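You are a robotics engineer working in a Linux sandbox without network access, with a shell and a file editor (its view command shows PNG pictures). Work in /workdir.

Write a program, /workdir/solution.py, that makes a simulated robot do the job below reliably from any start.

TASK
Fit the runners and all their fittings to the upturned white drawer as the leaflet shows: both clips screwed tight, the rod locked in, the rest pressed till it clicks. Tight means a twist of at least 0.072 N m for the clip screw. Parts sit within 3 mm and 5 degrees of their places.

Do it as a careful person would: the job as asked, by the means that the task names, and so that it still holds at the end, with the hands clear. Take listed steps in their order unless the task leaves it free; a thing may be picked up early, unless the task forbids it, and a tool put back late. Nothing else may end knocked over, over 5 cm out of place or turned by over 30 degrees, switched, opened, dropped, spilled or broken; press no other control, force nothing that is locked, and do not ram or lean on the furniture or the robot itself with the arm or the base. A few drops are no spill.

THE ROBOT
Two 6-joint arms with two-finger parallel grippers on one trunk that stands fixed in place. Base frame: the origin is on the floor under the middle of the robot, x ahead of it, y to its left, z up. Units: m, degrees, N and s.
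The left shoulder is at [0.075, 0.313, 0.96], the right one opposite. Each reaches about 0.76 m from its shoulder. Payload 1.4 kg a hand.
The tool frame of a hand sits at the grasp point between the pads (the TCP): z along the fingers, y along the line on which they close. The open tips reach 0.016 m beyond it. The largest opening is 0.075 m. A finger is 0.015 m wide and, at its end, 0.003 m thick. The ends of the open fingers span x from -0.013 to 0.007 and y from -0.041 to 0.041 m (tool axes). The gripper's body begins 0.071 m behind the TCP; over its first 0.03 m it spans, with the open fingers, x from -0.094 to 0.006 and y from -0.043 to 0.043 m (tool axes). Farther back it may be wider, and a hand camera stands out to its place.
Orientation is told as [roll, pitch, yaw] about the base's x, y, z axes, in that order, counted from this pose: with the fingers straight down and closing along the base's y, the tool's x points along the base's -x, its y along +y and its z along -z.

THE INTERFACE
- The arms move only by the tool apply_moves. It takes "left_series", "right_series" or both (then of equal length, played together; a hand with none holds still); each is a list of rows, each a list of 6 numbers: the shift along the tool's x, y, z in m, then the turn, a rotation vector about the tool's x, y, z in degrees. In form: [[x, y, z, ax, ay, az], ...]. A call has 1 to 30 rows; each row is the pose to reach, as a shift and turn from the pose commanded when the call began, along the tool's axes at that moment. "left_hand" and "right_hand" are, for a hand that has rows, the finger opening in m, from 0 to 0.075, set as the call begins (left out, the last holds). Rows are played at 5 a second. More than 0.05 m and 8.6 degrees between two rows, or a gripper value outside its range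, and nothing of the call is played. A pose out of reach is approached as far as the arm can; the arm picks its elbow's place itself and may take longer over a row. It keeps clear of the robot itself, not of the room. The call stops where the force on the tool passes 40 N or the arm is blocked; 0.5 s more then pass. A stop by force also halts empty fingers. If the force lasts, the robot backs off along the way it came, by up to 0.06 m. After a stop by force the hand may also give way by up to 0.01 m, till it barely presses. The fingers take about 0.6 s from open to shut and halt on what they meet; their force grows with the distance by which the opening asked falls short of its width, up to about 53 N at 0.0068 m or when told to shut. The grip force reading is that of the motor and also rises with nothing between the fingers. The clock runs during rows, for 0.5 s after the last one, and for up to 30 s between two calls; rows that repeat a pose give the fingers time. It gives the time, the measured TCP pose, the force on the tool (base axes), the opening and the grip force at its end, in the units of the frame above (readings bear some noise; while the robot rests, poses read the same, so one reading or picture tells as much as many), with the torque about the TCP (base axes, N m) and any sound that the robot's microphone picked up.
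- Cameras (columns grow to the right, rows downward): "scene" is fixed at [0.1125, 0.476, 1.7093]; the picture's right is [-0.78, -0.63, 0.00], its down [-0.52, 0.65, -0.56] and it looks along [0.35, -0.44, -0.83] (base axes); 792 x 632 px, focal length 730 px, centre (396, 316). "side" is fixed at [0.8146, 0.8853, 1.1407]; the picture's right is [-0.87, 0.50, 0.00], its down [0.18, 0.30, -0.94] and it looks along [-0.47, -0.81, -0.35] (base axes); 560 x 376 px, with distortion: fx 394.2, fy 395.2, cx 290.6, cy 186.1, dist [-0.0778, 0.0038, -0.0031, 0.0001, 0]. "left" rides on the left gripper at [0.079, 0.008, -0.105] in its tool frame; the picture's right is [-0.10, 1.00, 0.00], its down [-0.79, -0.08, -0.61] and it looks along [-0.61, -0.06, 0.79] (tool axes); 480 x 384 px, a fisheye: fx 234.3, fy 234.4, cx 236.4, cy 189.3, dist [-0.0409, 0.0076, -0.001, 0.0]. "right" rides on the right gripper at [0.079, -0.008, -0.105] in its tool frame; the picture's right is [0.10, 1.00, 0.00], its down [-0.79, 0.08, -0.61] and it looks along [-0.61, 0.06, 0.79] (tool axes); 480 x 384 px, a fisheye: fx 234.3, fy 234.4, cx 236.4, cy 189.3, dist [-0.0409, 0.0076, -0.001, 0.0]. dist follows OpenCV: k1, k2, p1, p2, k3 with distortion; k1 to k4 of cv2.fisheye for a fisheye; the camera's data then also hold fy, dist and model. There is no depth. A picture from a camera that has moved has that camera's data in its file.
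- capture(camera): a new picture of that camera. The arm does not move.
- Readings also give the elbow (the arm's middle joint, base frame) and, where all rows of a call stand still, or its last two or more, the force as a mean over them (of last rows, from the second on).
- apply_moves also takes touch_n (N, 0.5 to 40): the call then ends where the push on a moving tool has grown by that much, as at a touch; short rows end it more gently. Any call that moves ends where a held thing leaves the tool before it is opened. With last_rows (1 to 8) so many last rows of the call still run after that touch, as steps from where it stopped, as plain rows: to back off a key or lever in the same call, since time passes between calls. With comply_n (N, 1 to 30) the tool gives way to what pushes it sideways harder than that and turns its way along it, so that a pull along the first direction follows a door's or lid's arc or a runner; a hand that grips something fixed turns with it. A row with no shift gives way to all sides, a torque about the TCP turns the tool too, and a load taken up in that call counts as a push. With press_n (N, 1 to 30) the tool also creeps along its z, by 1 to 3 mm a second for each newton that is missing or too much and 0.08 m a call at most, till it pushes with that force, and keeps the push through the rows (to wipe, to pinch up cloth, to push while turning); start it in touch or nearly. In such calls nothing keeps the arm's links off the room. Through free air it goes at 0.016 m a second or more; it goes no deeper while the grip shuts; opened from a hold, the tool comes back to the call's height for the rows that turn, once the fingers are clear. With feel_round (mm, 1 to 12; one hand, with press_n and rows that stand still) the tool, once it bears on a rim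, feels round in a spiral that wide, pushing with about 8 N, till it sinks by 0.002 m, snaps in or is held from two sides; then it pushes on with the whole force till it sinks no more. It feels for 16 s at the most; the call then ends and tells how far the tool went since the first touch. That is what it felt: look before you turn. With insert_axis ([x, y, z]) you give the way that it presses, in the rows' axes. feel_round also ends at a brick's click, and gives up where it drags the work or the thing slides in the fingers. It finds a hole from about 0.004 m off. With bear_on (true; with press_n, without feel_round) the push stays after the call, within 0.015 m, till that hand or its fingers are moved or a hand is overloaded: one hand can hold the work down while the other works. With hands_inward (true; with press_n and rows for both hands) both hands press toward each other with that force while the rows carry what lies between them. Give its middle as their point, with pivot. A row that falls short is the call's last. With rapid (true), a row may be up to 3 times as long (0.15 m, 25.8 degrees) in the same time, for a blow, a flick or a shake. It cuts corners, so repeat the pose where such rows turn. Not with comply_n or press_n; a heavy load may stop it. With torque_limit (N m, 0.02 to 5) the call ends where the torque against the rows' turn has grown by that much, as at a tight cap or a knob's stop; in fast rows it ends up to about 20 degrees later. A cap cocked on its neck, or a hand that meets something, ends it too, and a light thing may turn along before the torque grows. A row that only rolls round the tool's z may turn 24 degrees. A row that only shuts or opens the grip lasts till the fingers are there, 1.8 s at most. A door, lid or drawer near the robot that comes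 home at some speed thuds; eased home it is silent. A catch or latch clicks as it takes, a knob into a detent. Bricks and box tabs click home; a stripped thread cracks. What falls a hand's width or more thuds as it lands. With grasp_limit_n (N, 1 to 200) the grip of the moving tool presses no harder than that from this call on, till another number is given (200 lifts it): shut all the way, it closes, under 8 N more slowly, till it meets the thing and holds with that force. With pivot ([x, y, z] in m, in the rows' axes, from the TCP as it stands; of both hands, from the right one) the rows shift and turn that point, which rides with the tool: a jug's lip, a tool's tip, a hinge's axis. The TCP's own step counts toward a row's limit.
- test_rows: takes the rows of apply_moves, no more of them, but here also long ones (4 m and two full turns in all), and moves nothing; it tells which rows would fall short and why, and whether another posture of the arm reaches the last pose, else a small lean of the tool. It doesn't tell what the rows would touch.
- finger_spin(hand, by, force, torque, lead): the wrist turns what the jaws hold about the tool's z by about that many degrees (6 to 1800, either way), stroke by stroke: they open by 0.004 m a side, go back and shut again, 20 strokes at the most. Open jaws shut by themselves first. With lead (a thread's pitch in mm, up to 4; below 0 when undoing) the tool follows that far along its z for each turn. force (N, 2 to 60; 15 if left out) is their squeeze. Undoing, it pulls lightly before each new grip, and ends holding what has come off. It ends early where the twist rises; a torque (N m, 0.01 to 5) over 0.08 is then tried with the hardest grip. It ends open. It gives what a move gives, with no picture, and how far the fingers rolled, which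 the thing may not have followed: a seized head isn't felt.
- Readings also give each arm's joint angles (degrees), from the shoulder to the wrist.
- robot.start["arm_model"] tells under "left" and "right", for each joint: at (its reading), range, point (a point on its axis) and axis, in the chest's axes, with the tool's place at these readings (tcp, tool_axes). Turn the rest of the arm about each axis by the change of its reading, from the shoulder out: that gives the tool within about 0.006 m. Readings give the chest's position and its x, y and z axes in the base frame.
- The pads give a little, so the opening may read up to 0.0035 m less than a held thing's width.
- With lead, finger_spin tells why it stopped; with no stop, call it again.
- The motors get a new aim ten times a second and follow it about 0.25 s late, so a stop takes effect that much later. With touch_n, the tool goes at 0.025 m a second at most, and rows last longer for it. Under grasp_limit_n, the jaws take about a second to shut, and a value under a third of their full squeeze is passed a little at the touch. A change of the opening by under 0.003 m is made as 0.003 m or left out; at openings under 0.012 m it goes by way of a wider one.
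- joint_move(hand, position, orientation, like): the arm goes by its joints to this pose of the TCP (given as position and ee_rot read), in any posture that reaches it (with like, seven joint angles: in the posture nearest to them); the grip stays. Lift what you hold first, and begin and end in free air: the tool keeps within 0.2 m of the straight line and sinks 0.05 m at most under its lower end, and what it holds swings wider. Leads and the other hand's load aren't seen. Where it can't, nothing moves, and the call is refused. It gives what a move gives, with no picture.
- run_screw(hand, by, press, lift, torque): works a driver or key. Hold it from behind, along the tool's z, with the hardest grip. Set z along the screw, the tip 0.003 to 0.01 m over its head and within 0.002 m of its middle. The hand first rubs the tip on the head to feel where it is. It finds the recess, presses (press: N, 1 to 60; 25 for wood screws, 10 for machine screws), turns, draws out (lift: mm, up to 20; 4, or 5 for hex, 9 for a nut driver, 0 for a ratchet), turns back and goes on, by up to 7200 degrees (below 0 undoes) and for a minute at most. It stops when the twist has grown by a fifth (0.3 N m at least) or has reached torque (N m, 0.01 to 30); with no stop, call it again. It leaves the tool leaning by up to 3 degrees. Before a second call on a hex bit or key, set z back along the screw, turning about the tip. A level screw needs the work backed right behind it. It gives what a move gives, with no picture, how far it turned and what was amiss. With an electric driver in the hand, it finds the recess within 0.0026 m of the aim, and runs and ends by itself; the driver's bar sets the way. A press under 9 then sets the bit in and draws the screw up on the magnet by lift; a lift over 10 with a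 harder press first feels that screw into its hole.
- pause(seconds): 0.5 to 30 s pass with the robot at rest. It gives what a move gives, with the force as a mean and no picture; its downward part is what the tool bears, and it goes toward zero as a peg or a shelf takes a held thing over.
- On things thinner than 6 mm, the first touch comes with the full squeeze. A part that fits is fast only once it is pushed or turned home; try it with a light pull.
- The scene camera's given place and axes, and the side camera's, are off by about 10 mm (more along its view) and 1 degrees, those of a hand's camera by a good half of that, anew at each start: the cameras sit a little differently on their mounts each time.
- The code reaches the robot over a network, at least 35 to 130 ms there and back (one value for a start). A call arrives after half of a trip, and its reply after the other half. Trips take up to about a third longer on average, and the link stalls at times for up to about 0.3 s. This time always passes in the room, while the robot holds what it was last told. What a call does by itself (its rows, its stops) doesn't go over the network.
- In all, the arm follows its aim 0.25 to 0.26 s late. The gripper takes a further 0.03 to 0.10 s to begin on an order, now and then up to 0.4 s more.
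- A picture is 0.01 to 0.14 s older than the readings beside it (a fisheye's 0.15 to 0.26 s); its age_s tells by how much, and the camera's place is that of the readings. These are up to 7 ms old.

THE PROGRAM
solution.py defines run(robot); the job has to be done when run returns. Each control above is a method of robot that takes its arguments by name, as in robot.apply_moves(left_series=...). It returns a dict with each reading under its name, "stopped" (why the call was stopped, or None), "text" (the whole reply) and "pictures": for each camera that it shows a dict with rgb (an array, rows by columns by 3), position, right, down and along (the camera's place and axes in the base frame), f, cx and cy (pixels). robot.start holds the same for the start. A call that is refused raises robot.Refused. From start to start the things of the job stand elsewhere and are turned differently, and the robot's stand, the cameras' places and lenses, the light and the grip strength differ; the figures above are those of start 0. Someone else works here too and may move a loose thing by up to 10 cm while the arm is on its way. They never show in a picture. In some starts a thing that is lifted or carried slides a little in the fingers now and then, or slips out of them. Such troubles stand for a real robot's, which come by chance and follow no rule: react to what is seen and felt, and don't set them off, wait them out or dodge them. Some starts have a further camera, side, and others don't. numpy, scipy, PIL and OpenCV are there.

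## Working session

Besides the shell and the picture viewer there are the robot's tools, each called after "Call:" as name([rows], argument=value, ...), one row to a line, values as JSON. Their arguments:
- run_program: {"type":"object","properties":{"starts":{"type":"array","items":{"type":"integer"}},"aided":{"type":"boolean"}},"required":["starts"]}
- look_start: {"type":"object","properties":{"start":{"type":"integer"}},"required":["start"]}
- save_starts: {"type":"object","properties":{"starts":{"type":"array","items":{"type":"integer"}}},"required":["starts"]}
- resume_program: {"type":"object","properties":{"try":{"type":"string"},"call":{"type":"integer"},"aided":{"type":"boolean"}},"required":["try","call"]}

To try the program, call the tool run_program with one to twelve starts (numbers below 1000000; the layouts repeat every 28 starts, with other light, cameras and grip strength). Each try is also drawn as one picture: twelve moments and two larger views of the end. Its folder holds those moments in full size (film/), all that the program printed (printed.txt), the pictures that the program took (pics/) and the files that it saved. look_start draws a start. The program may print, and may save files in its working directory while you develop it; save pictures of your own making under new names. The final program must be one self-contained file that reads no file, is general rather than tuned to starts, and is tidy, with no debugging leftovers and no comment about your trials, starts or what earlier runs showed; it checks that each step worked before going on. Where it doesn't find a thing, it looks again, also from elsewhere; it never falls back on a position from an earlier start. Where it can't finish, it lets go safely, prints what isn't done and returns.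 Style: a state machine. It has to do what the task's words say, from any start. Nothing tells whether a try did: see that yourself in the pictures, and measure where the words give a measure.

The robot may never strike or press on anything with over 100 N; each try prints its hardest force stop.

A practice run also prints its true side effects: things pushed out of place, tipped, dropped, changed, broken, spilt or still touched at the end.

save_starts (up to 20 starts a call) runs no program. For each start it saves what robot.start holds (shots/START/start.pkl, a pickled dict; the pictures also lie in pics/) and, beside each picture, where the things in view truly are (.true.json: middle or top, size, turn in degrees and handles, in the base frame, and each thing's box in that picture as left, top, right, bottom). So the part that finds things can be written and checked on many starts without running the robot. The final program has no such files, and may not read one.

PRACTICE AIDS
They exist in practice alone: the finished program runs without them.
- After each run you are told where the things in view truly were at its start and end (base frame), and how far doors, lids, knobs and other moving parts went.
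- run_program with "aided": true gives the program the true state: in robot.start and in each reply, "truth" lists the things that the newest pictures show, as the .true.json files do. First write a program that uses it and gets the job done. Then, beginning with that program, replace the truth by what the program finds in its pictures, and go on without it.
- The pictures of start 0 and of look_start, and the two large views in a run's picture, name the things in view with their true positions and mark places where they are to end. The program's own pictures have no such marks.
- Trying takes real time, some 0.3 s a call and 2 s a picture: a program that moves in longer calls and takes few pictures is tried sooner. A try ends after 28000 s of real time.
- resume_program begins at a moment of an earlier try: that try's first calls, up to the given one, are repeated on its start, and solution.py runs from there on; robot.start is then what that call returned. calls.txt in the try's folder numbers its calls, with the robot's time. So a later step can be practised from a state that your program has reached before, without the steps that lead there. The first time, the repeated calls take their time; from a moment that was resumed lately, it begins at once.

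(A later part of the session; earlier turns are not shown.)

View /workdir/v/a.png

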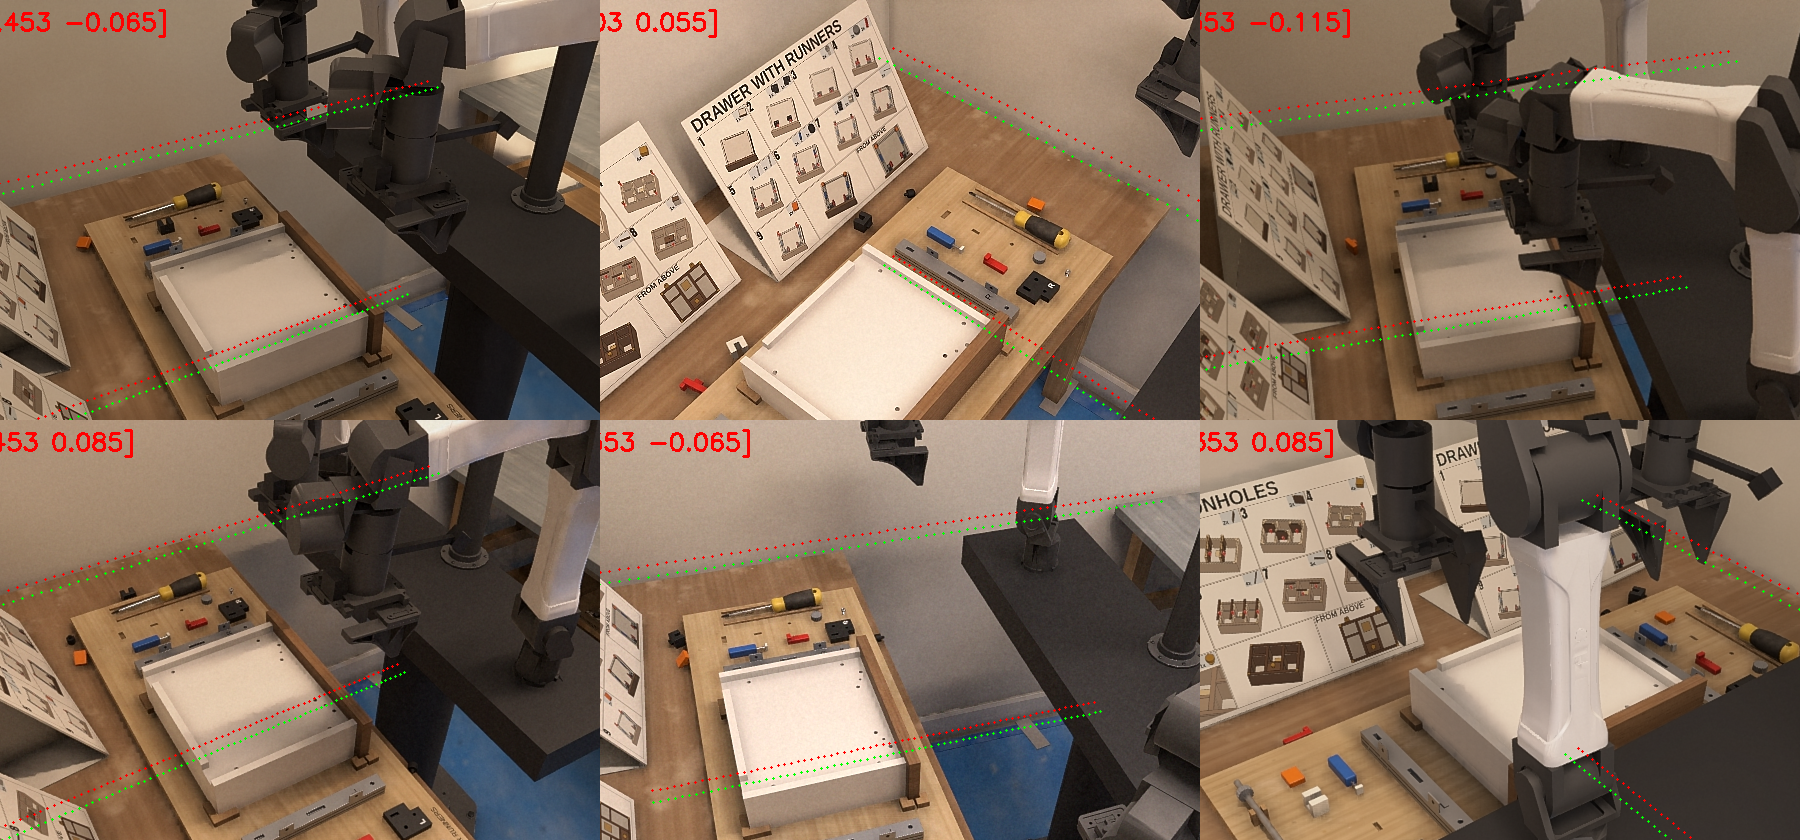

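```bash
cd /workdir && ls && wc -l src/*.py tools/*.py
```

```text
__pycache__
build.sh
fake
pics
runs
shots
solution.py
src
start0
tools
v
   208 src/a_base.py
   143 src/b_shapes.py
   254 src/c_vision.py
   155 src/d_models.py
   194 src/e_arm.py
   161 src/f_scene.py
   200 src/g_space.py
   303 src/h_grasp.py
   228 src/i_find.py
   531 src/j_job.py
     2 src/x_all.py
    29 src/x_dev.py
     2 src/x_e1.py
    42 src/x_fric.py
    19 src/x_fric2.py
    68 src/x_ins.py
     6 src/x_mode.py
    12 src/x_probe.py
    47 src/x_run.py
    31 src/x_simple.py
    27 src/x_survey.py
    12 src/x_survey2.py
    18 src/x_survey3.py
     9 tools/a.py
    12 tools/b.py
    38 tools/ba.py
    19 tools/c.py
    18 tools/c2.py
    19 tools/c3.py
    39 tools/c4.py
    12 tools/crops.py
    57 tools/dev.py
    93 tools/fake.py
    47 tools/fit_grip.py
    47 tools/fit_grip2.py
    48 tools/fit_scene.py
    28 tools/gm.py
    21 tools/loose.py
    17 tools/m.py
    17 tools/o1.py
    13 tools/o2.py
    53 tools/pm.py
    12 tools/t1.py
    13 tools/t_board.py
    18 tools/t_leaf.py
    29 tools/t_mount.py
    25 tools/t_plan.py
    25 tools/t_sight.py
    21 tools/t_spots.py
    13 tools/v_spots.py
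     9 tools/vq.py
  3464 total
```

```bash
cd /workdir && cat src/a_base.py src/e_arm.py
```

```text
import math
import re

import cv2
import numpy as np
from scipy.spatial import ConvexHull
from scipy.spatial.transform import Rotation

MM = 1e-3
EX, EY, EZ = np.eye(3)
DOWN = np.diag([-1.0, 1.0, -1.0])


# ---------------------------------------------------------------- rigid motions

def vec(*values):
    return np.array(values, float)


def unit(v):
    return v / max(np.linalg.norm(v), 1e-12)


def norm(v):
    return float(np.linalg.norm(v))


def exp3(w):
    return cv2.Rodrigues(np.asarray(w, float))[0]


def log3(R):
    return Rotation.from_matrix(R).as_rotvec()


def turn(axis, degrees):
    return exp3(unit(np.asarray(axis, float)) * math.radians(degrees))


def angle(R):
    return math.degrees(math.acos(min(1.0, max(-1.0, (R[0, 0] + R[1, 1] + R[2, 2] - 1) / 2))))


def between(a, b):
    return math.degrees(math.acos(min(1.0, max(-1.0, float(unit(a) @ unit(b))))))


def pose(R=None, p=(0, 0, 0)):
    T = np.eye(4)
    if R is not None:
        T[:3, :3] = R
    T[:3, 3] = p
    return T


def inv(T):
    return pose(T[:3, :3].T, -T[:3, :3].T @ T[:3, 3])


def apply(T, points):
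    return np.asarray(points) @ T[:3, :3].T + T[:3, 3]


def shifted(T, d):
    return pose(T[:3, :3], T[:3, 3] + d)


def blend(A, B, s):
    R = A[:3, :3] @ exp3(s * log3(A[:3, :3].T @ B[:3, :3]))
    return pose(R, A[:3, 3] + s * (B[:3, 3] - A[:3, 3]))


def gap(A, B):
    return norm(A[:3, 3] - B[:3, 3]), angle(A[:3, :3].T @ B[:3, :3])


def from_rpy(rpy):
    return Rotation.from_euler('xyz', rpy, degrees=True).as_matrix() @ DOWN


# ---------------------------------------------------------------- arm kinematics

UPPER, FORE, LINK, FORE_BEND = 0.264, 0.25226, 0.074, math.radians(13.76)
WRIST = vec(-0.044, 0, -0.1663)
LOW = np.radians([-140, -88, 2, -88, -88, -118])
HIGH = np.radians([140, 118, 175, 88, 88, 118])
LEAST_BEND = 13
SIGN = {'left': 1, 'right': -1}


def rot_x(a):
    c, s = math.cos(a), math.sin(a)
    return np.array([[1, 0, 0], [0, c, -s], [0, s, c]])


def rot_y(a):
    c, s = math.cos(a), math.sin(a)
    return np.array([[c, 0, s], [0, 1, 0], [-s, 0, c]])


def rot_z(a):
    c, s = math.cos(a), math.sin(a)
    return np.array([[c, -s, 0], [s, c, 0], [0, 0, 1]])


def shoulder(hand):
    return vec(0.06, 0.3 * SIGN[hand], 0.96)


def chain(hand, q):
    """The tool's pose, and a point on each joint's axis with that axis."""
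    Z = rot_z(q[0])
    along = lambda a: Z @ vec(math.sin(a), 0, math.cos(a))
    p1 = shoulder(hand) + 0.02 * Z[:, 0]
    p2 = p1 + UPPER * along(q[1])
    p3 = p2 + FORE * along(q[1] + q[2] - FORE_BEND)
    p4 = p3 + LINK * along(q[1] + q[2] + q[3])
    R4 = Z @ rot_y(q[1] + q[2] + q[3])
    R = R4 @ rot_x(q[4]) @ rot_z(q[5])
    points = np.array([shoulder(hand), p1, p2, p3, p4, p4])
    axes = np.array([EZ, Z[:, 1], Z[:, 1], Z[:, 1], R4[:, 0], R[:, 2]])
    return pose(R, p4 - R @ WRIST), points, axes


def forward(hand, q):
    return chain(hand, q)[0]


def forward_many(hand, q):
    a = np.cumsum(q[:, 1:4], 1) - [0, FORE_BEND, 0]
    out, up = 0.02 + np.sin(a) @ [UPPER, FORE, LINK], np.cos(a) @ [UPPER, FORE, LINK]
    R = (Rotation.from_euler('ZYX', np.c_[q[:, 0], a[:, 2], q[:, 4]]) * Rotation.from_rotvec(q[:, 5:] * EZ)).as_matrix()
    return R, shoulder(hand) + np.c_[out * np.cos(q[:, 0]), out * np.sin(q[:, 0]), up] - R @ WRIST


def levers(q):
    """How far the hand's weight hangs out from each joint."""
    a = np.cumsum(q[:, 1:4], 1) - [0, FORE_BEND, 0]
    c, s = np.cos(q[:, 4]), np.sin(q[:, 4])
    x, y = 0.014 * np.cos(q[:, 5]), 0.014 * np.sin(q[:, 5])
    out = np.sin(a) * [UPPER, FORE, LINK]
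    out[:, 2] += np.cos(a[:, 2]) * x + np.sin(a[:, 2]) * (y * s + 0.0663 * c)
    return np.c_[0 * x, np.cumsum(out[:, ::-1], 1)[:, ::-1], (0.0663 * s - y * c) * np.cos(a[:, 2]), 0 * x]


def balls_at(hand, R, p, q):
    """Centres of the balls that cover the camera, the hand's motor (two) and the wrist (three)."""
    on_hand = np.array([[87, 8.5 * SIGN[hand], -115], [-44, 0, -110], [-44, 0, -140]]) * MM @ R.transpose(0, 2, 1) + p[:, None]
    wrist = p + R @ WRIST
    across = np.cos(q[:, 5:]) * R[:, :, 0] - np.sin(q[:, 5:]) * R[:, :, 1]
    knuckle = wrist - LINK * (np.sin(q[:, 4:5]) * np.cross(R[:, :, 2], across) + np.cos(q[:, 4:5]) * R[:, :, 2])
    return np.concatenate([on_hand, np.stack([wrist, wrist - 0.06 * across, knuckle], 1)], 1)


def trunk_room(hand, q):
    """How far the arm stays outside the zone that the robot keeps free round its own trunk."""
    R, p = forward_many(hand, q)
    corners = np.array([[x, side * y, z] for x, y, z in ((0, 38, 0), (-85, 35, -75), (0, 50, -70)) for side in (1, -1)]) * MM
    P = np.concatenate([balls_at(hand, R, p, q), corners @ R.transpose(0, 2, 1) + p[:, None]], 1)
    bar = np.stack([P[..., 0] - 0.157, np.abs(P[..., 1]) - 0.43, np.abs(P[..., 2] - 0.824) - 0.031], -1)
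    bar = np.linalg.norm(np.maximum(bar, 0), axis=-1) + np.minimum(bar.max(-1), 0)
    column = np.hypot(np.hypot(P[..., 0] - 0.06, np.abs(P[..., 1]) - 0.3), np.maximum(0.85 - P[..., 2], 0)) - 0.055
    return (np.minimum(bar, column) - vec(21, 37, 30, 34, 50, 55, 20, 20, 33, 33, 22, 22) * MM).min(1)


def room_of(hand, q):
    """Degrees to the nearest joint limit, to the stretched elbow or, roughly, to the trunk."""
    room = np.minimum(np.degrees(np.minimum(q - LOW, HIGH - q).min(1)), (np.degrees(q[:, 2] - FORE_BEND) - LEAST_BEND) / 2)
    near = np.flatnonzero((room > -3) & (q[:, 2] > 1.5))
    if len(near):
        room[near] = np.minimum(room[near], trunk_room(hand, q[near]) / (2.5 * MM))
    return room


def jacobian(hand, q):
    T, points, axes = chain(hand, q)
    return np.vstack([np.cross(axes, T[:3, 3] - points).T, axes.T])


def solve_many(hand, R, p):
    """Elbow-up joint angles for many tool poses; one that is out of reach gets a stretched elbow."""
    w = p + R @ WRIST - shoulder(hand)
    q0 = np.arctan2(w[:, 1], w[:, 0])
    c, s = np.cos(q0)[:, None], np.sin(q0)[:, None]
    radial, side = c * R[:, 0] + s * R[:, 1], c * R[:, 1] - s * R[:, 0]
    q4 = -np.arcsin(np.clip(side[:, 2], -1, 1))
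    q5 = np.arctan2(side[:, 0], side[:, 1])
    total = np.arctan2(radial[:, 2], R[:, 2, 2]) % (2 * math.pi)
    r = np.hypot(w[:, 0], w[:, 1]) - 0.02 - LINK * np.sin(total)
    z = w[:, 2] - LINK * np.cos(total)
    bend = np.arccos(np.clip((r * r + z * z - UPPER ** 2 - FORE ** 2) / (2 * UPPER * FORE), -1, 1))
    q1 = np.arctan2(r, z) - np.arctan2(FORE * np.sin(bend), UPPER + FORE * np.cos(bend))
    return np.stack([q0, q1, bend + FORE_BEND, total - q1 - bend - FORE_BEND, q4, q5], 1)


def solve(hand, T):
    return solve_many(hand, T[None, :3, :3], T[None, :3, 3])[0]


def read_pose(hand, reply):
    return pose(from_rpy(reply[hand + '_ee_rot']), reply[hand + '_position'])


def rows_of(start, poses):
    back = inv(start)
    steps = [back @ T for T in poses]
    return [[float(v) for v in np.r_[S[:3, 3], np.degrees(log3(S[:3, :3]))]] for S in steps]


# ---------------------------------------------------------------- one arm

PLAY = np.radians([0.35, 1.2, 0.9, 0.7, 0.55, 0.6])
SPRING = vec(80, 80, 80, 10, 10, 10)
SHAKE = PLAY * vec(1, -1, 1, -1, 1, 1)
FLOOR = LOW + vec(0.02, 0.02, 0.33, 0.02, 0.02, 0.02)


class Calibration:
    """Learns the true tool pose, in the board frame, for the joint angles that are read.

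    The state holds the base's pose, joint offsets, the tool's offset, backlash, sag and a local remainder.
    """

    SPREAD = np.r_[[0.025, 0.025, 0.012], np.radians([1, 1, 2]), np.radians([0.6, 1.0, 1.0, 3.5, 2.0, 1.5]), [0.003, 0.003, 0.005],
                   np.radians([1.0] * 3), np.radians([0.08] * 6), np.radians([0, 1.5, 1.5, 4.0, 2.0, 0])]
    USUAL = np.r_[np.zeros(14), 0.005, np.zeros(3), np.radians([0.22, 0.08, 0.03, 0.08, 0.13, 0.08, 0, 2.0, -1.0, 5.0, 2.5, 0])]
    LOCAL = np.r_[[0.0006] * 3, np.radians([0.12] * 3)]

    def __init__(self, hand, board):
        self.hand, self.start, self.pivot = hand, inv(board), vec(0, 0.2 * SIGN[hand], 0.1)
        self.x = np.r_[self.USUAL, np.zeros(6)]
        self.P = np.diag(np.r_[self.SPREAD, self.LOCAL] ** 2)
        self.last, self.base = None, self.start

    def _kept(self, q):
        return 0.0 if self.last is None else math.exp(-norm(q - self.last) / 0.5)

    def _bent(self, q, lag=0.0):
        return q + self.x[6:12] + self.x[18:24] * np.tanh(lag / PLAY) + self.x[24:30] * levers(q)

    def _features(self, q, lag):
        T, none = self.true(q, lag), np.zeros((3, 3))
        J, R = np.kron(np.eye(2), self.base[:3, :3]) @ jacobian(self.hand, self._bent(q[None], lag)[0]), T[:3, :3]
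        lever = np.cross(np.eye(3), T[:3, 3] - self.pivot).T
        return np.hstack([np.r_[np.eye(3), none], np.r_[lever, np.eye(3)], J, np.r_[R, none], np.r_[none, R],
                          J * np.tanh(lag / PLAY), J * levers(q[None])])

    def doubt(self, q):
        F = self._features(q, 0.0)
        return F @ self.P[:-6, :-6] @ F.T + np.diag(self.LOCAL ** 2)

    def true_many(self, q, lag=0.0):
        R, p = forward_many(self.hand, self._bent(q, lag))
        return self.base[:3, :3] @ R @ exp3(self.x[15:18]), apply(self.base, p + R @ self.x[12:15])

    def true(self, q, lag=0.0):
        (R,), (p,) = self.true_many(q[None], lag)
        return nudge(self._kept(q) * self.x[-6:], p) @ pose(R, p)

    def joints_many(self, R, p):
        """Joint angles, and their room, at which the tool truly has these many poses."""
        back = inv(self.base)
        R = back[:3, :3] @ R @ exp3(-self.x[15:18])
        q = bent = solve_many(self.hand, R, apply(back, p) - R @ self.x[12:15])
        for _ in range(3):
            q = q + bent - self._bent(q)
        return q, np.where(bent[:, 2] > FORE_BEND + 0.05, room_of(self.hand, q), -10)

    def joints(self, T):
        q = self.joints_many(T[None, :3, :3], T[None, :3, 3])[0][0]
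        T = nudge(-self._kept(q) * self.x[-6:], T[:3, 3]) @ T
        return self.joints_many(T[None, :3, :3], T[None, :3, 3])[0][0]

    def learn(self, q, lag, T, before, after):
        """Takes in a tool pose T that was fitted under the covariance before and came out with the covariance after."""
        kept, expected = self._kept(q), self.true(q, lag)
        fade = np.r_[np.ones(len(self.x) - 6), [kept] * 6]
        self.x, self.P, self.last = self.x * fade, self.P * np.outer(fade, fade), q
        self.P[-6:, -6:] += np.diag(self.LOCAL ** 2 * (1.03 - kept ** 2))
        H, miss = np.c_[self._features(q, lag), np.eye(6)], offset_of(T @ inv(expected), expected[:3, 3])
        if miss @ np.linalg.solve(before, miss) > 20:
            self.P[:2, :2] += 0.5 * np.outer(miss[:2], miss[:2])
            self.P[-6:, -6:] += 0.25 * np.outer(miss, miss)
        news = np.linalg.inv(after) - np.linalg.inv(before)
        gain = self.P @ H.T @ np.linalg.inv(np.eye(6) + news @ H @ self.P @ H.T)
        self.x, self.P = self.x + gain @ np.linalg.solve(after, miss), self.P - gain @ news @ H @ self.P
        self.base = nudge(self.x[:6], self.pivot) @ self.start


class Arm:
    """Moves one hand. Its joints are soft springs with friction, so fine moves shake them loose."""

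    def __init__(self, robot, hand, board):
        self.robot, self.hand, self.side = robot, hand, SIGN[hand]
        self.gripper, self.calibration = Gripper(hand), Calibration(hand, board)
        self.mount = self.gripper.camera
        self.opening, self.heard, self.bias = WIDEST, [], np.zeros(6)
        self.rest = solve(hand, pose(DOWN, (0.27, 0.42 * self.side, 0.97)))
        self.take(robot.start)
        self.command = self.read

    def take(self, reply):
        self.reply, self.read = reply, read_pose(self.hand, reply)
        self.q = solve(self.hand, self.read)
        self.listen(reply)
        self.width, self.squeeze = reply[self.hand + '_grip_width'], reply[self.hand + '_grasp_force']
        self.force = np.array(reply.get(self.hand + '_mean force', reply[self.hand + '_ft_force']))

    def listen(self, reply):
        self.heard += re.findall('snap|click|pop|crack|thud', str(reply.get('heard', '')))

    def lag(self):
        return np.clip(self.q - solve(self.hand, self.command), -2 * PLAY, 2 * PLAY)

    def pose(self):
        return self.calibration.true(self.q, self.lag())

    def joints_for(self, T):
        return self.calibration.joints(T)

    def play(self, path, opening=None, **options):
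        """Commands these joint angles in turn, one a row; tells whether all were played."""
        poses = []
        for q in path:
            T, before = forward(self.hand, np.clip(q, FLOOR, HIGH - 0.02)), poses[-1] if poses else self.command
            shift, swing = gap(before, T)
            n = int(max(shift / 0.048, swing / 8.3) / (3 if options.get('rapid') else 1)) + 1
            poses += [blend(before, T, (i + 1) / n) for i in range(n)]
        if opening is not None:
            self.opening = options[self.hand + '_hand'] = float(np.clip(opening, 0, WIDEST))
        for first in range(0, len(poses), 30):
            rows = poses[first:first + 30]
            self.take(self.robot.apply_moves(**{self.hand + '_series': rows_of(self.command, rows)}, **options))
            self.command = self.read if self.reply['stopped'] else rows[-1]
            if self.reply['stopped']:
                return False
            short = [str(v).split('(')[0] for k, v in self.reply.items() if 'out of reach' in k]
            if short and str(len(rows)) in short[0].replace(',', ' ').split():
                self.catch_up()
                return False
        return True

    def catch_up(self):
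        """Finds the commanded pose again after a row fell short: shaken, the arm comes to rest on it."""
        rows = [forward(self.hand, q) for q in self.shaken([self.q] * 6) + [self.q]]
        self.take(self.robot.apply_moves(**{self.hand + '_series': rows_of(self.read, rows)}))
        self.command = self.read

    def hold(self, rows=1, opening=None, **options):
        return self.play([solve(self.hand, self.command)] * rows, opening, **options)

    def glide(self, goals, opening=None, rest=2):
        """Goes through these joint angles, straight in joint space."""
        path, q = [], solve(self.hand, self.command)
        for goal in goals:
            middle = [forward(self.hand, q + (goal - q) * s) for s in (0, 0.5, 1)]
            shift, swing = np.add(gap(*middle[:2]), gap(*middle[1:]))
            n = int(max(shift / 0.04, swing / 7.5, np.abs(goal - q).max() / 0.2)) + 1
            path += [q + (goal - q) * (i + 1) / n for i in range(n)]
            q = goal
        return self.play(path + [q] * rest, opening)

    @staticmethod
    def shaken(centres, first=1.5, last=0.7):
        """Rows that swing every joint about these centres by about its friction's play."""
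        sizes = np.linspace(first, last, len(centres))
        return [q + (-1) ** i * size * SHAKE for i, (q, size) in enumerate(zip(centres, sizes)) for _ in (0, 1)]

    def settle(self, T, by=(), swings=6, opening=None):
        """Comes to rest at the true pose T in free air, by way of some poses, with no friction left in the joints."""
        q = self.joints_for(T) - self.bias
        way = self.shaken([self.joints_for(P) - self.bias for P in by], 1.25, 1.15)
        done = self.play(way + self.shaken([q] * swings, 1.3 if way else 1.5) + [q], opening)
        if done and swings > 3:
            self.bias = np.clip(self.bias + 0.4 * (self.q - q - self.bias), -0.5 * PLAY, 0.5 * PLAY)
        return done

    def miss(self, T):
        return self.pose()[:3, 3] - T[:3, 3]

    def pushing(self, T, force, point):
        """The command that makes the tool, held at T, push with this force through this point."""
        q = self.joints_for(T)
        return q - self.bias + jacobian(self.hand, q).T @ np.r_[force, np.cross(point - T[:3, 3], force)] / SPRING

    def view(self):
        reply = self.robot.capture(camera=self.hand)
        self.listen(reply)
        view = View(reply['pictures'][self.hand])
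        view.T = self.pose() @ self.mount
        view.own = self.gripper.bodies(self.width, inv(self.mount))
        return view

    def find_mount(self, picture):
        """Takes the camera's true place on the gripper from the outlines of the fingers; tells how well they fit."""
        view, bodies = View(picture), self.gripper.bodies(self.width)
        view.T = self.gripper.camera
        eye, prior = view.T[:3, 3], stiffness((0.004, 0.004, 0.009), 0.45, view.T[:3, :3])
        fit = max((Fit([view], bodies, [], eye, prior, start, (6, 4, 2.5, 1.5, 1.5)) for start in best_moves(view, bodies, eye, prior)),
                  key=lambda fit: fit.score)
        self.mount = inv(fit.M) @ view.T
        return fit.score
```

```bash
cd /workdir && cat src/b_shapes.py src/c_vision.py
```

```text
# ---------------------------------------------------------------- shapes: unions of convex solids, in mm

PAINTS = {
    'unknown': (120, 110, 100), 'table': (150, 108, 76), 'board': (178, 138, 88), 'block': (150, 104, 60),
    'white': (215, 198, 184), 'walnut': (120, 80, 50), 'pit': (62, 46, 30), 'bore': (105, 92, 82),
    'black': (42, 38, 36), 'deep': (20, 18, 17), 'steel': (122, 116, 116), 'grey': (112, 106, 102),
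    'red': (160, 36, 30), 'blue': (48, 72, 128), 'orange': (205, 92, 26), 'ivory': (200, 185, 162),
    'hand': (46, 42, 41), 'yellow': (200, 150, 50), 'paper': (205, 185, 162)}
PAINT = {name: i for i, name in enumerate(PAINTS)}
COLOURS = np.array(list(PAINTS.values()), np.float32)
MARK = 0.04


def box(paint, x0, x1, y0, y1, z0, z1):
    return paint, np.array([[x, y, z] for x in (x0, x1) for y in (y0, y1) for z in (z0, z1)], float)


def soft_box(paint, x0, x1, y0, y1, z0, z1, r):
    """A box with edges rounded by r."""
    h = math.sqrt(0.5)
    octant = np.array([[1, 0, 0], [0, 1, 0], [0, 0, 1], [h, h, 0], [h, 0, h], [0, h, h]]) * r
    inner = box(paint, x0 + r, x1 - r, y0 + r, y1 - r, z0 + r, z1 - r)[1]
    signs = box(paint, -1, 1, -1, 1, -1, 1)[1]
    return paint, np.vstack([c + s * octant for c, s in zip(inner, signs)])


def lathe(paint, x, y, profile, axis=2, sides=20):
    """A convex body of revolution; profile lists (radius, place along the axis)."""
    a = np.arange(sides) * 2 * math.pi / sides
    grow = 2 / (1 + math.cos(math.pi / sides))
    V = np.vstack([np.c_[x + grow * r * np.cos(a), y + grow * r * np.sin(a), np.full(sides, z)] for r, z in profile])
    return paint, np.roll(V, axis - 2, 1)


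def peg(paint, x, y, r, z0, z1, axis=2, sides=20):
    return lathe(paint, x, y, [(r, z0), (r, z1)], axis, sides)


def round_hole(paint, x, y, r, z):
    return peg(paint, x, y, r, z - MARK, z + MARK, sides=16)


def slot_hole(paint, x, y, length, width, z):
    return box(paint, x - length / 2, x + length / 2, y - width / 2, y + width / 2, z - MARK, z + MARK)


def mirrored(solids, side):
    return [(paint, V * [1, side, 1]) for paint, V in solids]


class Solid:
    def __init__(self, paint, V):
        self.paint, self.V = PAINT[paint], V
        hull = ConvexHull(V)
        planes, face = [], []
        for e in hull.equations:
            same = [i for i, p in enumerate(planes) if p[:3] @ e[:3] > 1 - 1e-7]
            face.append(same[0] if same else len(planes))
            if not same:
                planes.append(e)
        self.N, self.D = np.array(planes)[:, :3], np.array(planes)[:, 3]
        self.edges = [(*np.delete(hull.simplices[i], k), face[i], face[j])
                      for i, near in enumerate(hull.neighbors) for k, j in enumerate(near) if face[i] < face[j]]
        self.centre = (V.min(0) + V.max(0)) / 2
        self.radius = np.linalg.norm(V - self.centre, axis=1).max()
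        self.flat = np.ptp(V, axis=0).min() < 3 * MARK * MM


class Shape:
    """Convex solids with points spread along their edges."""

    def __init__(self, solids, spacing):
        self.solids = [Solid(paint, V * MM) for paint, V in solids]
        self.V = np.vstack([s.V for s in self.solids])
        self.centre = (self.V.min(0) + self.V.max(0)) / 2
        self.radius = np.linalg.norm(self.V - self.centre, axis=1).max()
        rows, first = [], 0
        for k, s in enumerate(self.solids):
            for a, b, f, g in s.edges:
                length = norm(s.V[a] - s.V[b])
                if length < 4 * MARK * MM or (s.flat and max(s.N[f][2], s.N[g][2]) < 0.9):
                    continue
                n = max(1, round(length / (spacing * MM * (0.5 if s.flat else 1))))
                rows += [[k, first + a, first + b, (i + 0.5) / n, *s.N[f], *s.N[g]] for i in range(n)]
            first += len(s.V)
        rows = np.array(rows)
        self.owner, self.a, self.b = rows[:, :3].astype(int).T
        self.t, self.n1, self.n2 = rows[:, 3:4], rows[:, 4:7], rows[:, 7:10]
        self.points = self.V[self.a] * (1 - self.t) + self.V[self.b] * self.t
        along = self.V[self.b] - self.V[self.a]
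        self.tangents = along / np.linalg.norm(along, axis=1, keepdims=True)
        self.crease = (self.n1 * self.n2).sum(1) < math.cos(math.radians(40))


class Body:
    """A shape at a pose."""

    def __init__(self, shape, T, name=''):
        self.shape, self.T, self.name = shape, T, name

    def moved(self, M):
        return Body(self.shape, M @ self.T, self.name)

    def centre(self):
        return apply(self.T, self.shape.centre)


def cast(origin, rays, bodies):
    """For unit rays from one origin: depth, body, solid, paint and normal of what each meets first."""
    n = len(rays)
    depth, which, part = np.full(n, np.inf), np.full(n, -1), np.full(n, -1)
    paint, normal = np.zeros(n, int), np.zeros((n, 3))
    for b, body in enumerate(bodies):
        R = body.T[:3, :3]
        o = (origin - body.T[:3, 3]) @ R
        near = _toward(rays, R @ (body.shape.centre - o), body.shape.radius)
        if not len(near):
            continue
        local = rays[near] @ R
        for k, s in enumerate(body.shape.solids):
            pick = _toward(local, s.centre - o, s.radius)
            if not len(pick):
                continue
            outside = s.N @ o + s.D
            slope = s.N @ local[pick].T
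            front = np.flatnonzero(outside > 0)
            if not len(front):
                continue
            enter = outside[front, None] / np.maximum(-slope[front], 1e-12)
            leave = (-outside[outside <= 0, None] / np.maximum(slope[outside <= 0], 1e-12)).min(0)
            t = enter.max(0)
            hit = (t < leave) & (t < depth[near[pick]])
            at = near[pick[hit]]
            depth[at], which[at], part[at], paint[at] = t[hit], b, k, s.paint
            normal[at] = s.N[front[enter[:, hit].argmax(0)]] @ R.T
    return depth, which, part, paint, normal


def _toward(rays, centre, radius):
    reach = centre @ centre - radius * radius
    return np.arange(len(rays)) if reach <= 0 else np.flatnonzero(rays @ centre > math.sqrt(reach))


# ---------------------------------------------------------------- pictures and edge fitting

class View:
    """A picture with its lens and the camera's pose T; own holds the bodies that ride with the camera."""

    def __init__(self, picture):
        self.rgb = np.asarray(picture['rgb'], np.float32)
        self.height, self.width = self.rgb.shape[:2]
        self.focal = vec(picture['f'], picture.get('fy', picture['f']))
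        self.middle = vec(picture['cx'], picture['cy'])
        self.model = picture.get('model', 'pinhole')
        self.dist = np.asarray(picture.get('dist', np.zeros(5)), float)
        axes = np.array([picture[k] for k in ('right', 'down', 'along')], float).T
        self.T = pose(Rotation.from_matrix(axes).as_matrix(), picture['position'])
        self.own, self.others, self.colours = [], [], None
        self.gain = np.ones(3, np.float32)
        self._slopes = {}

    def slopes(self, sigma):
        if sigma not in self._slopes:
            soft = cv2.GaussianBlur(self.rgb, (0, 0), sigma)
            self._slopes[sigma] = [cv2.Scharr(soft, -1, dx, 1 - dx, scale=1 / 32) for dx in (1, 0)]
        return self._slopes[sigma]

    def _bent(self, a):
        k, a2 = self.dist, a * a
        return a * (1 + a2 * (k[0] + a2 * (k[1] + a2 * (k[2] + a2 * k[3]))))

    def _distort(self, u):
        k1, k2, p1, p2, k3 = self.dist
        x, y = u[:, 0], u[:, 1]
        r2 = np.minimum(x * x + y * y, 2.0)
        s = 1 + r2 * (k1 + r2 * (k2 + r2 * k3))
        return np.c_[x * s + 2 * p1 * x * y + p2 * (r2 + 2 * x * x), y * s + p1 * (r2 + 2 * y * y) + 2 * p2 * x * y]

    def project(self, points):
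        c = (np.atleast_2d(points) - self.T[:3, 3]) @ self.T[:3, :3]
        if self.model == 'fisheye':
            r = np.maximum(np.hypot(c[:, 0], c[:, 1]), 1e-9)
            u = c[:, :2] * (self._bent(np.minimum(np.arctan2(r, c[:, 2]), 1.8)) / r)[:, None]
        else:
            u = self._distort(c[:, :2] / np.maximum(c[:, 2:], 1e-4))
        return u * self.focal + self.middle

    def rays(self, pixels):
        u = (np.atleast_2d(pixels) - self.middle) / self.focal
        if self.model == 'fisheye':
            r = np.maximum(np.hypot(u[:, 0], u[:, 1]), 1e-9)
            a = r.copy()
            for _ in range(6):
                a += r - self._bent(a)
            c = np.c_[u * (np.sin(a) / r)[:, None], np.cos(a)]
        else:
            v = u.copy()
            for _ in range(6):
                v += u - self._distort(v)
            c = np.c_[v, np.ones(len(v))]
            c /= np.linalg.norm(c, axis=1, keepdims=True)
        return c @ self.T[:3, :3].T

    def inside(self, pixels, margin=3):
        x, y = pixels[:, 0], pixels[:, 1]
        ok = (x > margin) & (y > margin) & (x < self.width - 1 - margin) & (y < self.height - 1 - margin)
        if self.model == 'fisheye':
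            ok &= np.hypot(x - self.middle[0], y - self.middle[1]) < 1.05 * self.focal[0] - margin
        return ok

    def riders(self):
        return [b.moved(self.T) for b in self.own] + self.others

    def sample(self, image, pixels, how=cv2.INTER_LINEAR):
        p = np.asarray(pixels, np.float32)
        return cv2.remap(image, p[..., 0], p[..., 1], how, borderMode=cv2.BORDER_REPLICATE)


def shade(paint, normal):
    """The colour that a face of this paint and facing is expected to show."""
    return COLOURS[paint] * (0.68 + 0.32 * normal[:, 2:3]).astype(np.float32)


class Edges:
    """The edge points of the moving bodies that a view should show, with the colours on both sides."""

    def __init__(self, view, moving, fixed, most=900):
        eye = view.T[:3, 3]
        points, tangents, ids = [], [], []
        for b, body in enumerate(moving):
            s, R = body.shape, body.T[:3, :3]
            to_eye = (eye - body.T[:3, 3]) @ R - s.points
            f1, f2 = (to_eye * s.n1).sum(1) > 0, (to_eye * s.n2).sum(1) > 0
            keep = np.flatnonzero((f1 != f2) | (f1 & s.crease))
            points.append(apply(body.T, s.points[keep]))
            tangents.append(s.tangents[keep] @ R.T)
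            ids.append(np.c_[np.full(len(keep), b), s.owner[keep], keep])
        P, tangent, ids = np.vstack(points), np.vstack(tangents), np.vstack(ids)
        px, dist = view.project(P), np.linalg.norm(P - eye, axis=1)
        along = view.project(P + 1e-4 * tangent) - px
        length = np.linalg.norm(along, axis=1)
        keep = np.flatnonzero(view.inside(px) & (length > 0.2e-4 * view.focal[0] / dist))
        cell = np.c_[px[keep] // 2, np.arctan2(along[keep, 1], along[keep, 0]) % math.pi // 0.8, dist[keep] // 0.004]
        keep = keep[np.unique(cell @ [1, 1e3, 1e6, 1e7], return_index=True)[1]]
        if len(keep) > 2 * most:
            keep = np.random.default_rng(0).choice(keep, 2 * most, replace=False)
        P, tangent, ids, px, dist = P[keep], tangent[keep], ids[keep], px[keep], dist[keep]
        normal = np.c_[-along[keep, 1], along[keep, 0]] / length[keep, None]
        offsets = vec(-0.35, 0.35, -2.2, 2.2)
        rays = view.rays((px[None] + offsets[:, None, None] * normal[None]).reshape(-1, 2))
        met = cast(eye, rays, list(moving) + list(fixed))
        depth, which, part, paint = (m.reshape(4, -1) for m in met[:4])
        facing = met[4].reshape(4, -1, 3)
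        slack = 0.0003 + 2.0 * dist / view.focal[0]
        mine = (which[:2] == ids[:, 0]) & (part[:2] == ids[:, 1]) & (np.abs(depth[:2] - dist) < slack)
        seen = mine.any(0) & (depth[:2] > dist - slack).all(0)
        dull = (paint == PAINT['hand']) | (paint == PAINT['black'])
        alike = lambda i, j: (paint[i] == paint[j]) & ((facing[i] * facing[j]).sum(1) > 0.8) | dull[i] & dull[j]
        keep = np.flatnonzero(seen & ~alike(2, 3) & ~(alike(0, 1) & (alike(0, 2) | alike(1, 3))))
        self.view, self.P, self.tangent, self.ids = view, P[keep], tangent[keep], ids[keep]
        self.paints = paint[2:, keep]
        self.colours = [shade(paint[i, keep], facing[i, keep]) * view.gain for i in (2, 3)]
        step = self.colours[1] - self.colours[0]
        size = np.linalg.norm(step, axis=1)
        self.signed = (size > 0.22 * np.linalg.norm(self.colours[0] + self.colours[1], axis=1) / 2) \
            & ((self.paints > 0).all(0) | (self.paints == PAINT['hand']).any(0))
        self.step = np.where(self.signed[:, None], step / np.maximum(size, 1e-6)[:, None], 0.577).astype(np.float32)
        self.crease = self.paints[0] == self.paints[1]
        self.clean = ((paint[0] == paint[2]) & (paint[1] == paint[3]))[keep]
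        self.weight = np.where(self.clean, 1.0, 0.3) * np.where(self.crease, 0.5, 1.0)

    def __len__(self):
        return len(self.P)

    def place(self, M):
        P = apply(M, self.P)
        px = self.view.project(P)
        along = self.view.project(P + 1e-4 * self.tangent @ M[:3, :3].T) - px
        along /= np.maximum(np.linalg.norm(along, axis=1, keepdims=True), 1e-9)
        return P, px, np.c_[-along[:, 1], along[:, 0]]

    def response(self, pixels, normal, sigma):
        """How strongly the picture shows each expected edge at these pixels (points by places)."""
        gx, gy = (self.view.sample(g, pixels) for g in self.view.slopes(sigma))
        n = normal.astype(np.float32)[:, None, None, :]
        across, along = gx * n[..., 0] + gy * n[..., 1], gy * n[..., 0] - gx * n[..., 1]
        size = np.sqrt((across * across).sum(2))
        signed = (across * self.step[:, None]).sum(2)
        value = np.where(self.signed[:, None], size * np.clip(2.5 * signed / (size + 1e-6) + 0.25, 0, 1), size)
        return value, np.maximum(value - np.sqrt((along * along).sum(2)), 0)

    def search(self, M, reach):
        """The nearest convincing edge across each point: its pixel, normal and weight."""
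        _, px, normal = self.place(M)
        s = np.arange(-math.ceil(reach) - 1, math.ceil(reach) + 1.1, 0.5)
        value, pure = self.response(px[:, None] + s[None, :, None] * normal[:, None], normal, 0.7)
        mid = value[:, 2:-2]
        peak = (mid >= value[:, 1:-3]) & (mid > value[:, 3:-1])
        merit = pure[:, 2:-2] ** 2 / (pure[:, 2:-2] ** 2 + (4.0 * self.view.gain.mean()) ** 2)
        rank = peak * merit * (1 + 0.02 * np.minimum(mid, 25)) * np.exp(-0.5 * (s[2:-2] / (0.7 * reach)) ** 2)
        best, i = rank.argmax(1), np.arange(len(px))
        a, b, c = value[i, best], value[i, best + 2], value[i, best + 4]
        offset = s[best + 2] + np.clip(0.5 * (a - c) / np.minimum(a - 2 * b + c, -1e-6), -0.5, 0.5)
        found = px + offset[:, None] * normal
        return found, normal, merit[i, best] * peak[i, best] * self.view.inside(found, 2)

    def linear(self, M, found, normal, centre):
        """Misses in pixels, and their change with a shift and a turn about centre."""
        P = apply(M, self.P)
        px = self.view.project(P)
        G = np.stack([((self.view.project(P + 1e-5 * e) - px) * normal).sum(1) for e in np.eye(3)], 1) / 1e-5
        return ((found - px) * normal).sum(1), np.hstack([G, np.cross(P - centre, G)])


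def nudge(x, centre):
    R = exp3(x[3:])
    return pose(R, centre + x[:3] - R @ centre)


def offset_of(M, centre):
    return np.r_[apply(M, centre) - centre, log3(M[:3, :3])]


def stiffness(shift, degrees, R=np.eye(3)):
    """A prior's information matrix from its spreads along and about the axes of R."""
    spread = np.r_[np.broadcast_to(shift, 3), np.radians(np.broadcast_to(degrees, 3))]
    B = np.kron(np.eye(2), R)
    return B @ np.diag(spread ** -2.0) @ B.T


class Fit:
    """The rigid motion M that lays the moving bodies' edges on those of the pictures."""

    def __init__(self, views, moving, fixed, centre, prior, start=None, reaches=(6, 4, 2.5, 1.5), most=900):
        M = np.eye(4) if start is None else start
        self.M, self.score, self.count, self.covariance = M, 0.0, 0, np.linalg.inv(prior)
        sets, basis = [], None
        for reach in reaches:
            if basis is None or self._drift(sets, M @ inv(basis)) > 1.0:
                now, basis = [b.moved(M) for b in moving], M
                sets = [e for e in (Edges(v, now, fixed + v.riders(), most) for v in views) if len(e) > 3]
            if not sets:
                return
            found = [e.search(M @ inv(basis), reach) for e in sets]
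            for width in (0.5 * reach, 0.3 * reach, 0.25 * reach):
                H, g = prior.copy(), -prior @ offset_of(M, centre)
                pivot, misses = apply(M, centre), []
                for e, (px, normal, merit) in zip(sets, found):
                    miss, J = e.linear(M @ inv(basis), px, normal, pivot)
                    w = merit * e.weight / (1 + (miss / max(width, 0.5)) ** 2) ** 2
                    w = w / (0.35 ** 2 * (2 + len(e) / 40))
                    H += J.T @ (J * w[:, None])
                    g += J.T @ (w * miss)
                    misses.append(miss)
                M = nudge(np.linalg.solve(H, g), pivot) @ M
        self.M, self.sets, self.covariance = M, sets, np.linalg.inv(H)
        self.agree = [f[2] * np.exp(-0.5 * (miss / 0.7) ** 2) for f, miss in zip(found, misses)]
        self.count = sum(len(e) for e in sets)
        self.score = float(sum(a @ e.weight for a, e in zip(self.agree, sets)) / sum(e.weight.sum() for e in sets))

    @staticmethod
    def _drift(sets, M):
        return max(np.abs(e.view.project(apply(M, e.P)) - e.view.project(e.P)).max() for e in sets)


def best_swings(view, moving, fixed, reach, rolls=(0,), keep=1):
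    """Turns of the bodies about the camera that best lay their edges on the picture's, found by trying."""
    edges = Edges(view, moving, fixed + view.riders(), 250)
    if len(edges) < 8:
        return [np.eye(4)]
    s = np.arange(-reach, reach + 0.1, 2.0) / view.focal[0]
    grid = np.array([[a, b, math.radians(r)] for r in rolls for a in s for b in s])
    _, px, normal = edges.place(np.eye(4))
    eye, axes = view.T[:3, 3], view.T[:3, :3]
    flow = np.stack([(edges.place(nudge(np.r_[0, 0, 0, 0.01 * axes[:, k]], eye))[1] - px) / 0.01 for k in range(3)], 1)
    pure = edges.response(px[:, None] + grid @ flow, normal, 1.4)[1]
    total = edges.weight @ (pure ** 2 / (pure ** 2 + (4.0 * view.gain.mean()) ** 2))
    swings = []
    for _ in range(keep):
        best = grid[total.argmax()]
        swings.append(nudge(np.r_[0, 0, 0, axes @ best], eye))
        total[np.abs(grid - best)[:, :2].max(1) < 5 / view.focal[0]] = -1
    return swings


def best_moves(view, moving, centre, prior):
    """Some motions of the bodies that lay their edges on the picture's, found by trying ever nearer to the best ones."""
    edges, rng = Edges(view, moving, [], 120), np.random.default_rng(0)
    _, px, normal = edges.place(np.eye(4))
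    flow = np.stack([(edges.place(nudge(1e-3 * e, centre))[1] - px) / 1e-3 for e in np.eye(6)], 1)
    best = np.zeros((1, 6))
    for size, sigma in ((1.0, 4), (0.3, 2.5), (0.15, 1.6)):
        tried = np.repeat(best, 4000 // len(best), 0) + size * rng.multivariate_normal(np.zeros(6), np.linalg.inv(prior), 4000)
        pure = edges.response(px[:, None] + tried @ flow, normal, sigma)[1]
        best = tried[np.argsort(-edges.weight @ (pure ** 2 / (pure ** 2 + (12 / sigma) ** 2)))[:40]]
    return [nudge(x, centre) for x in best[:9:4]]
```

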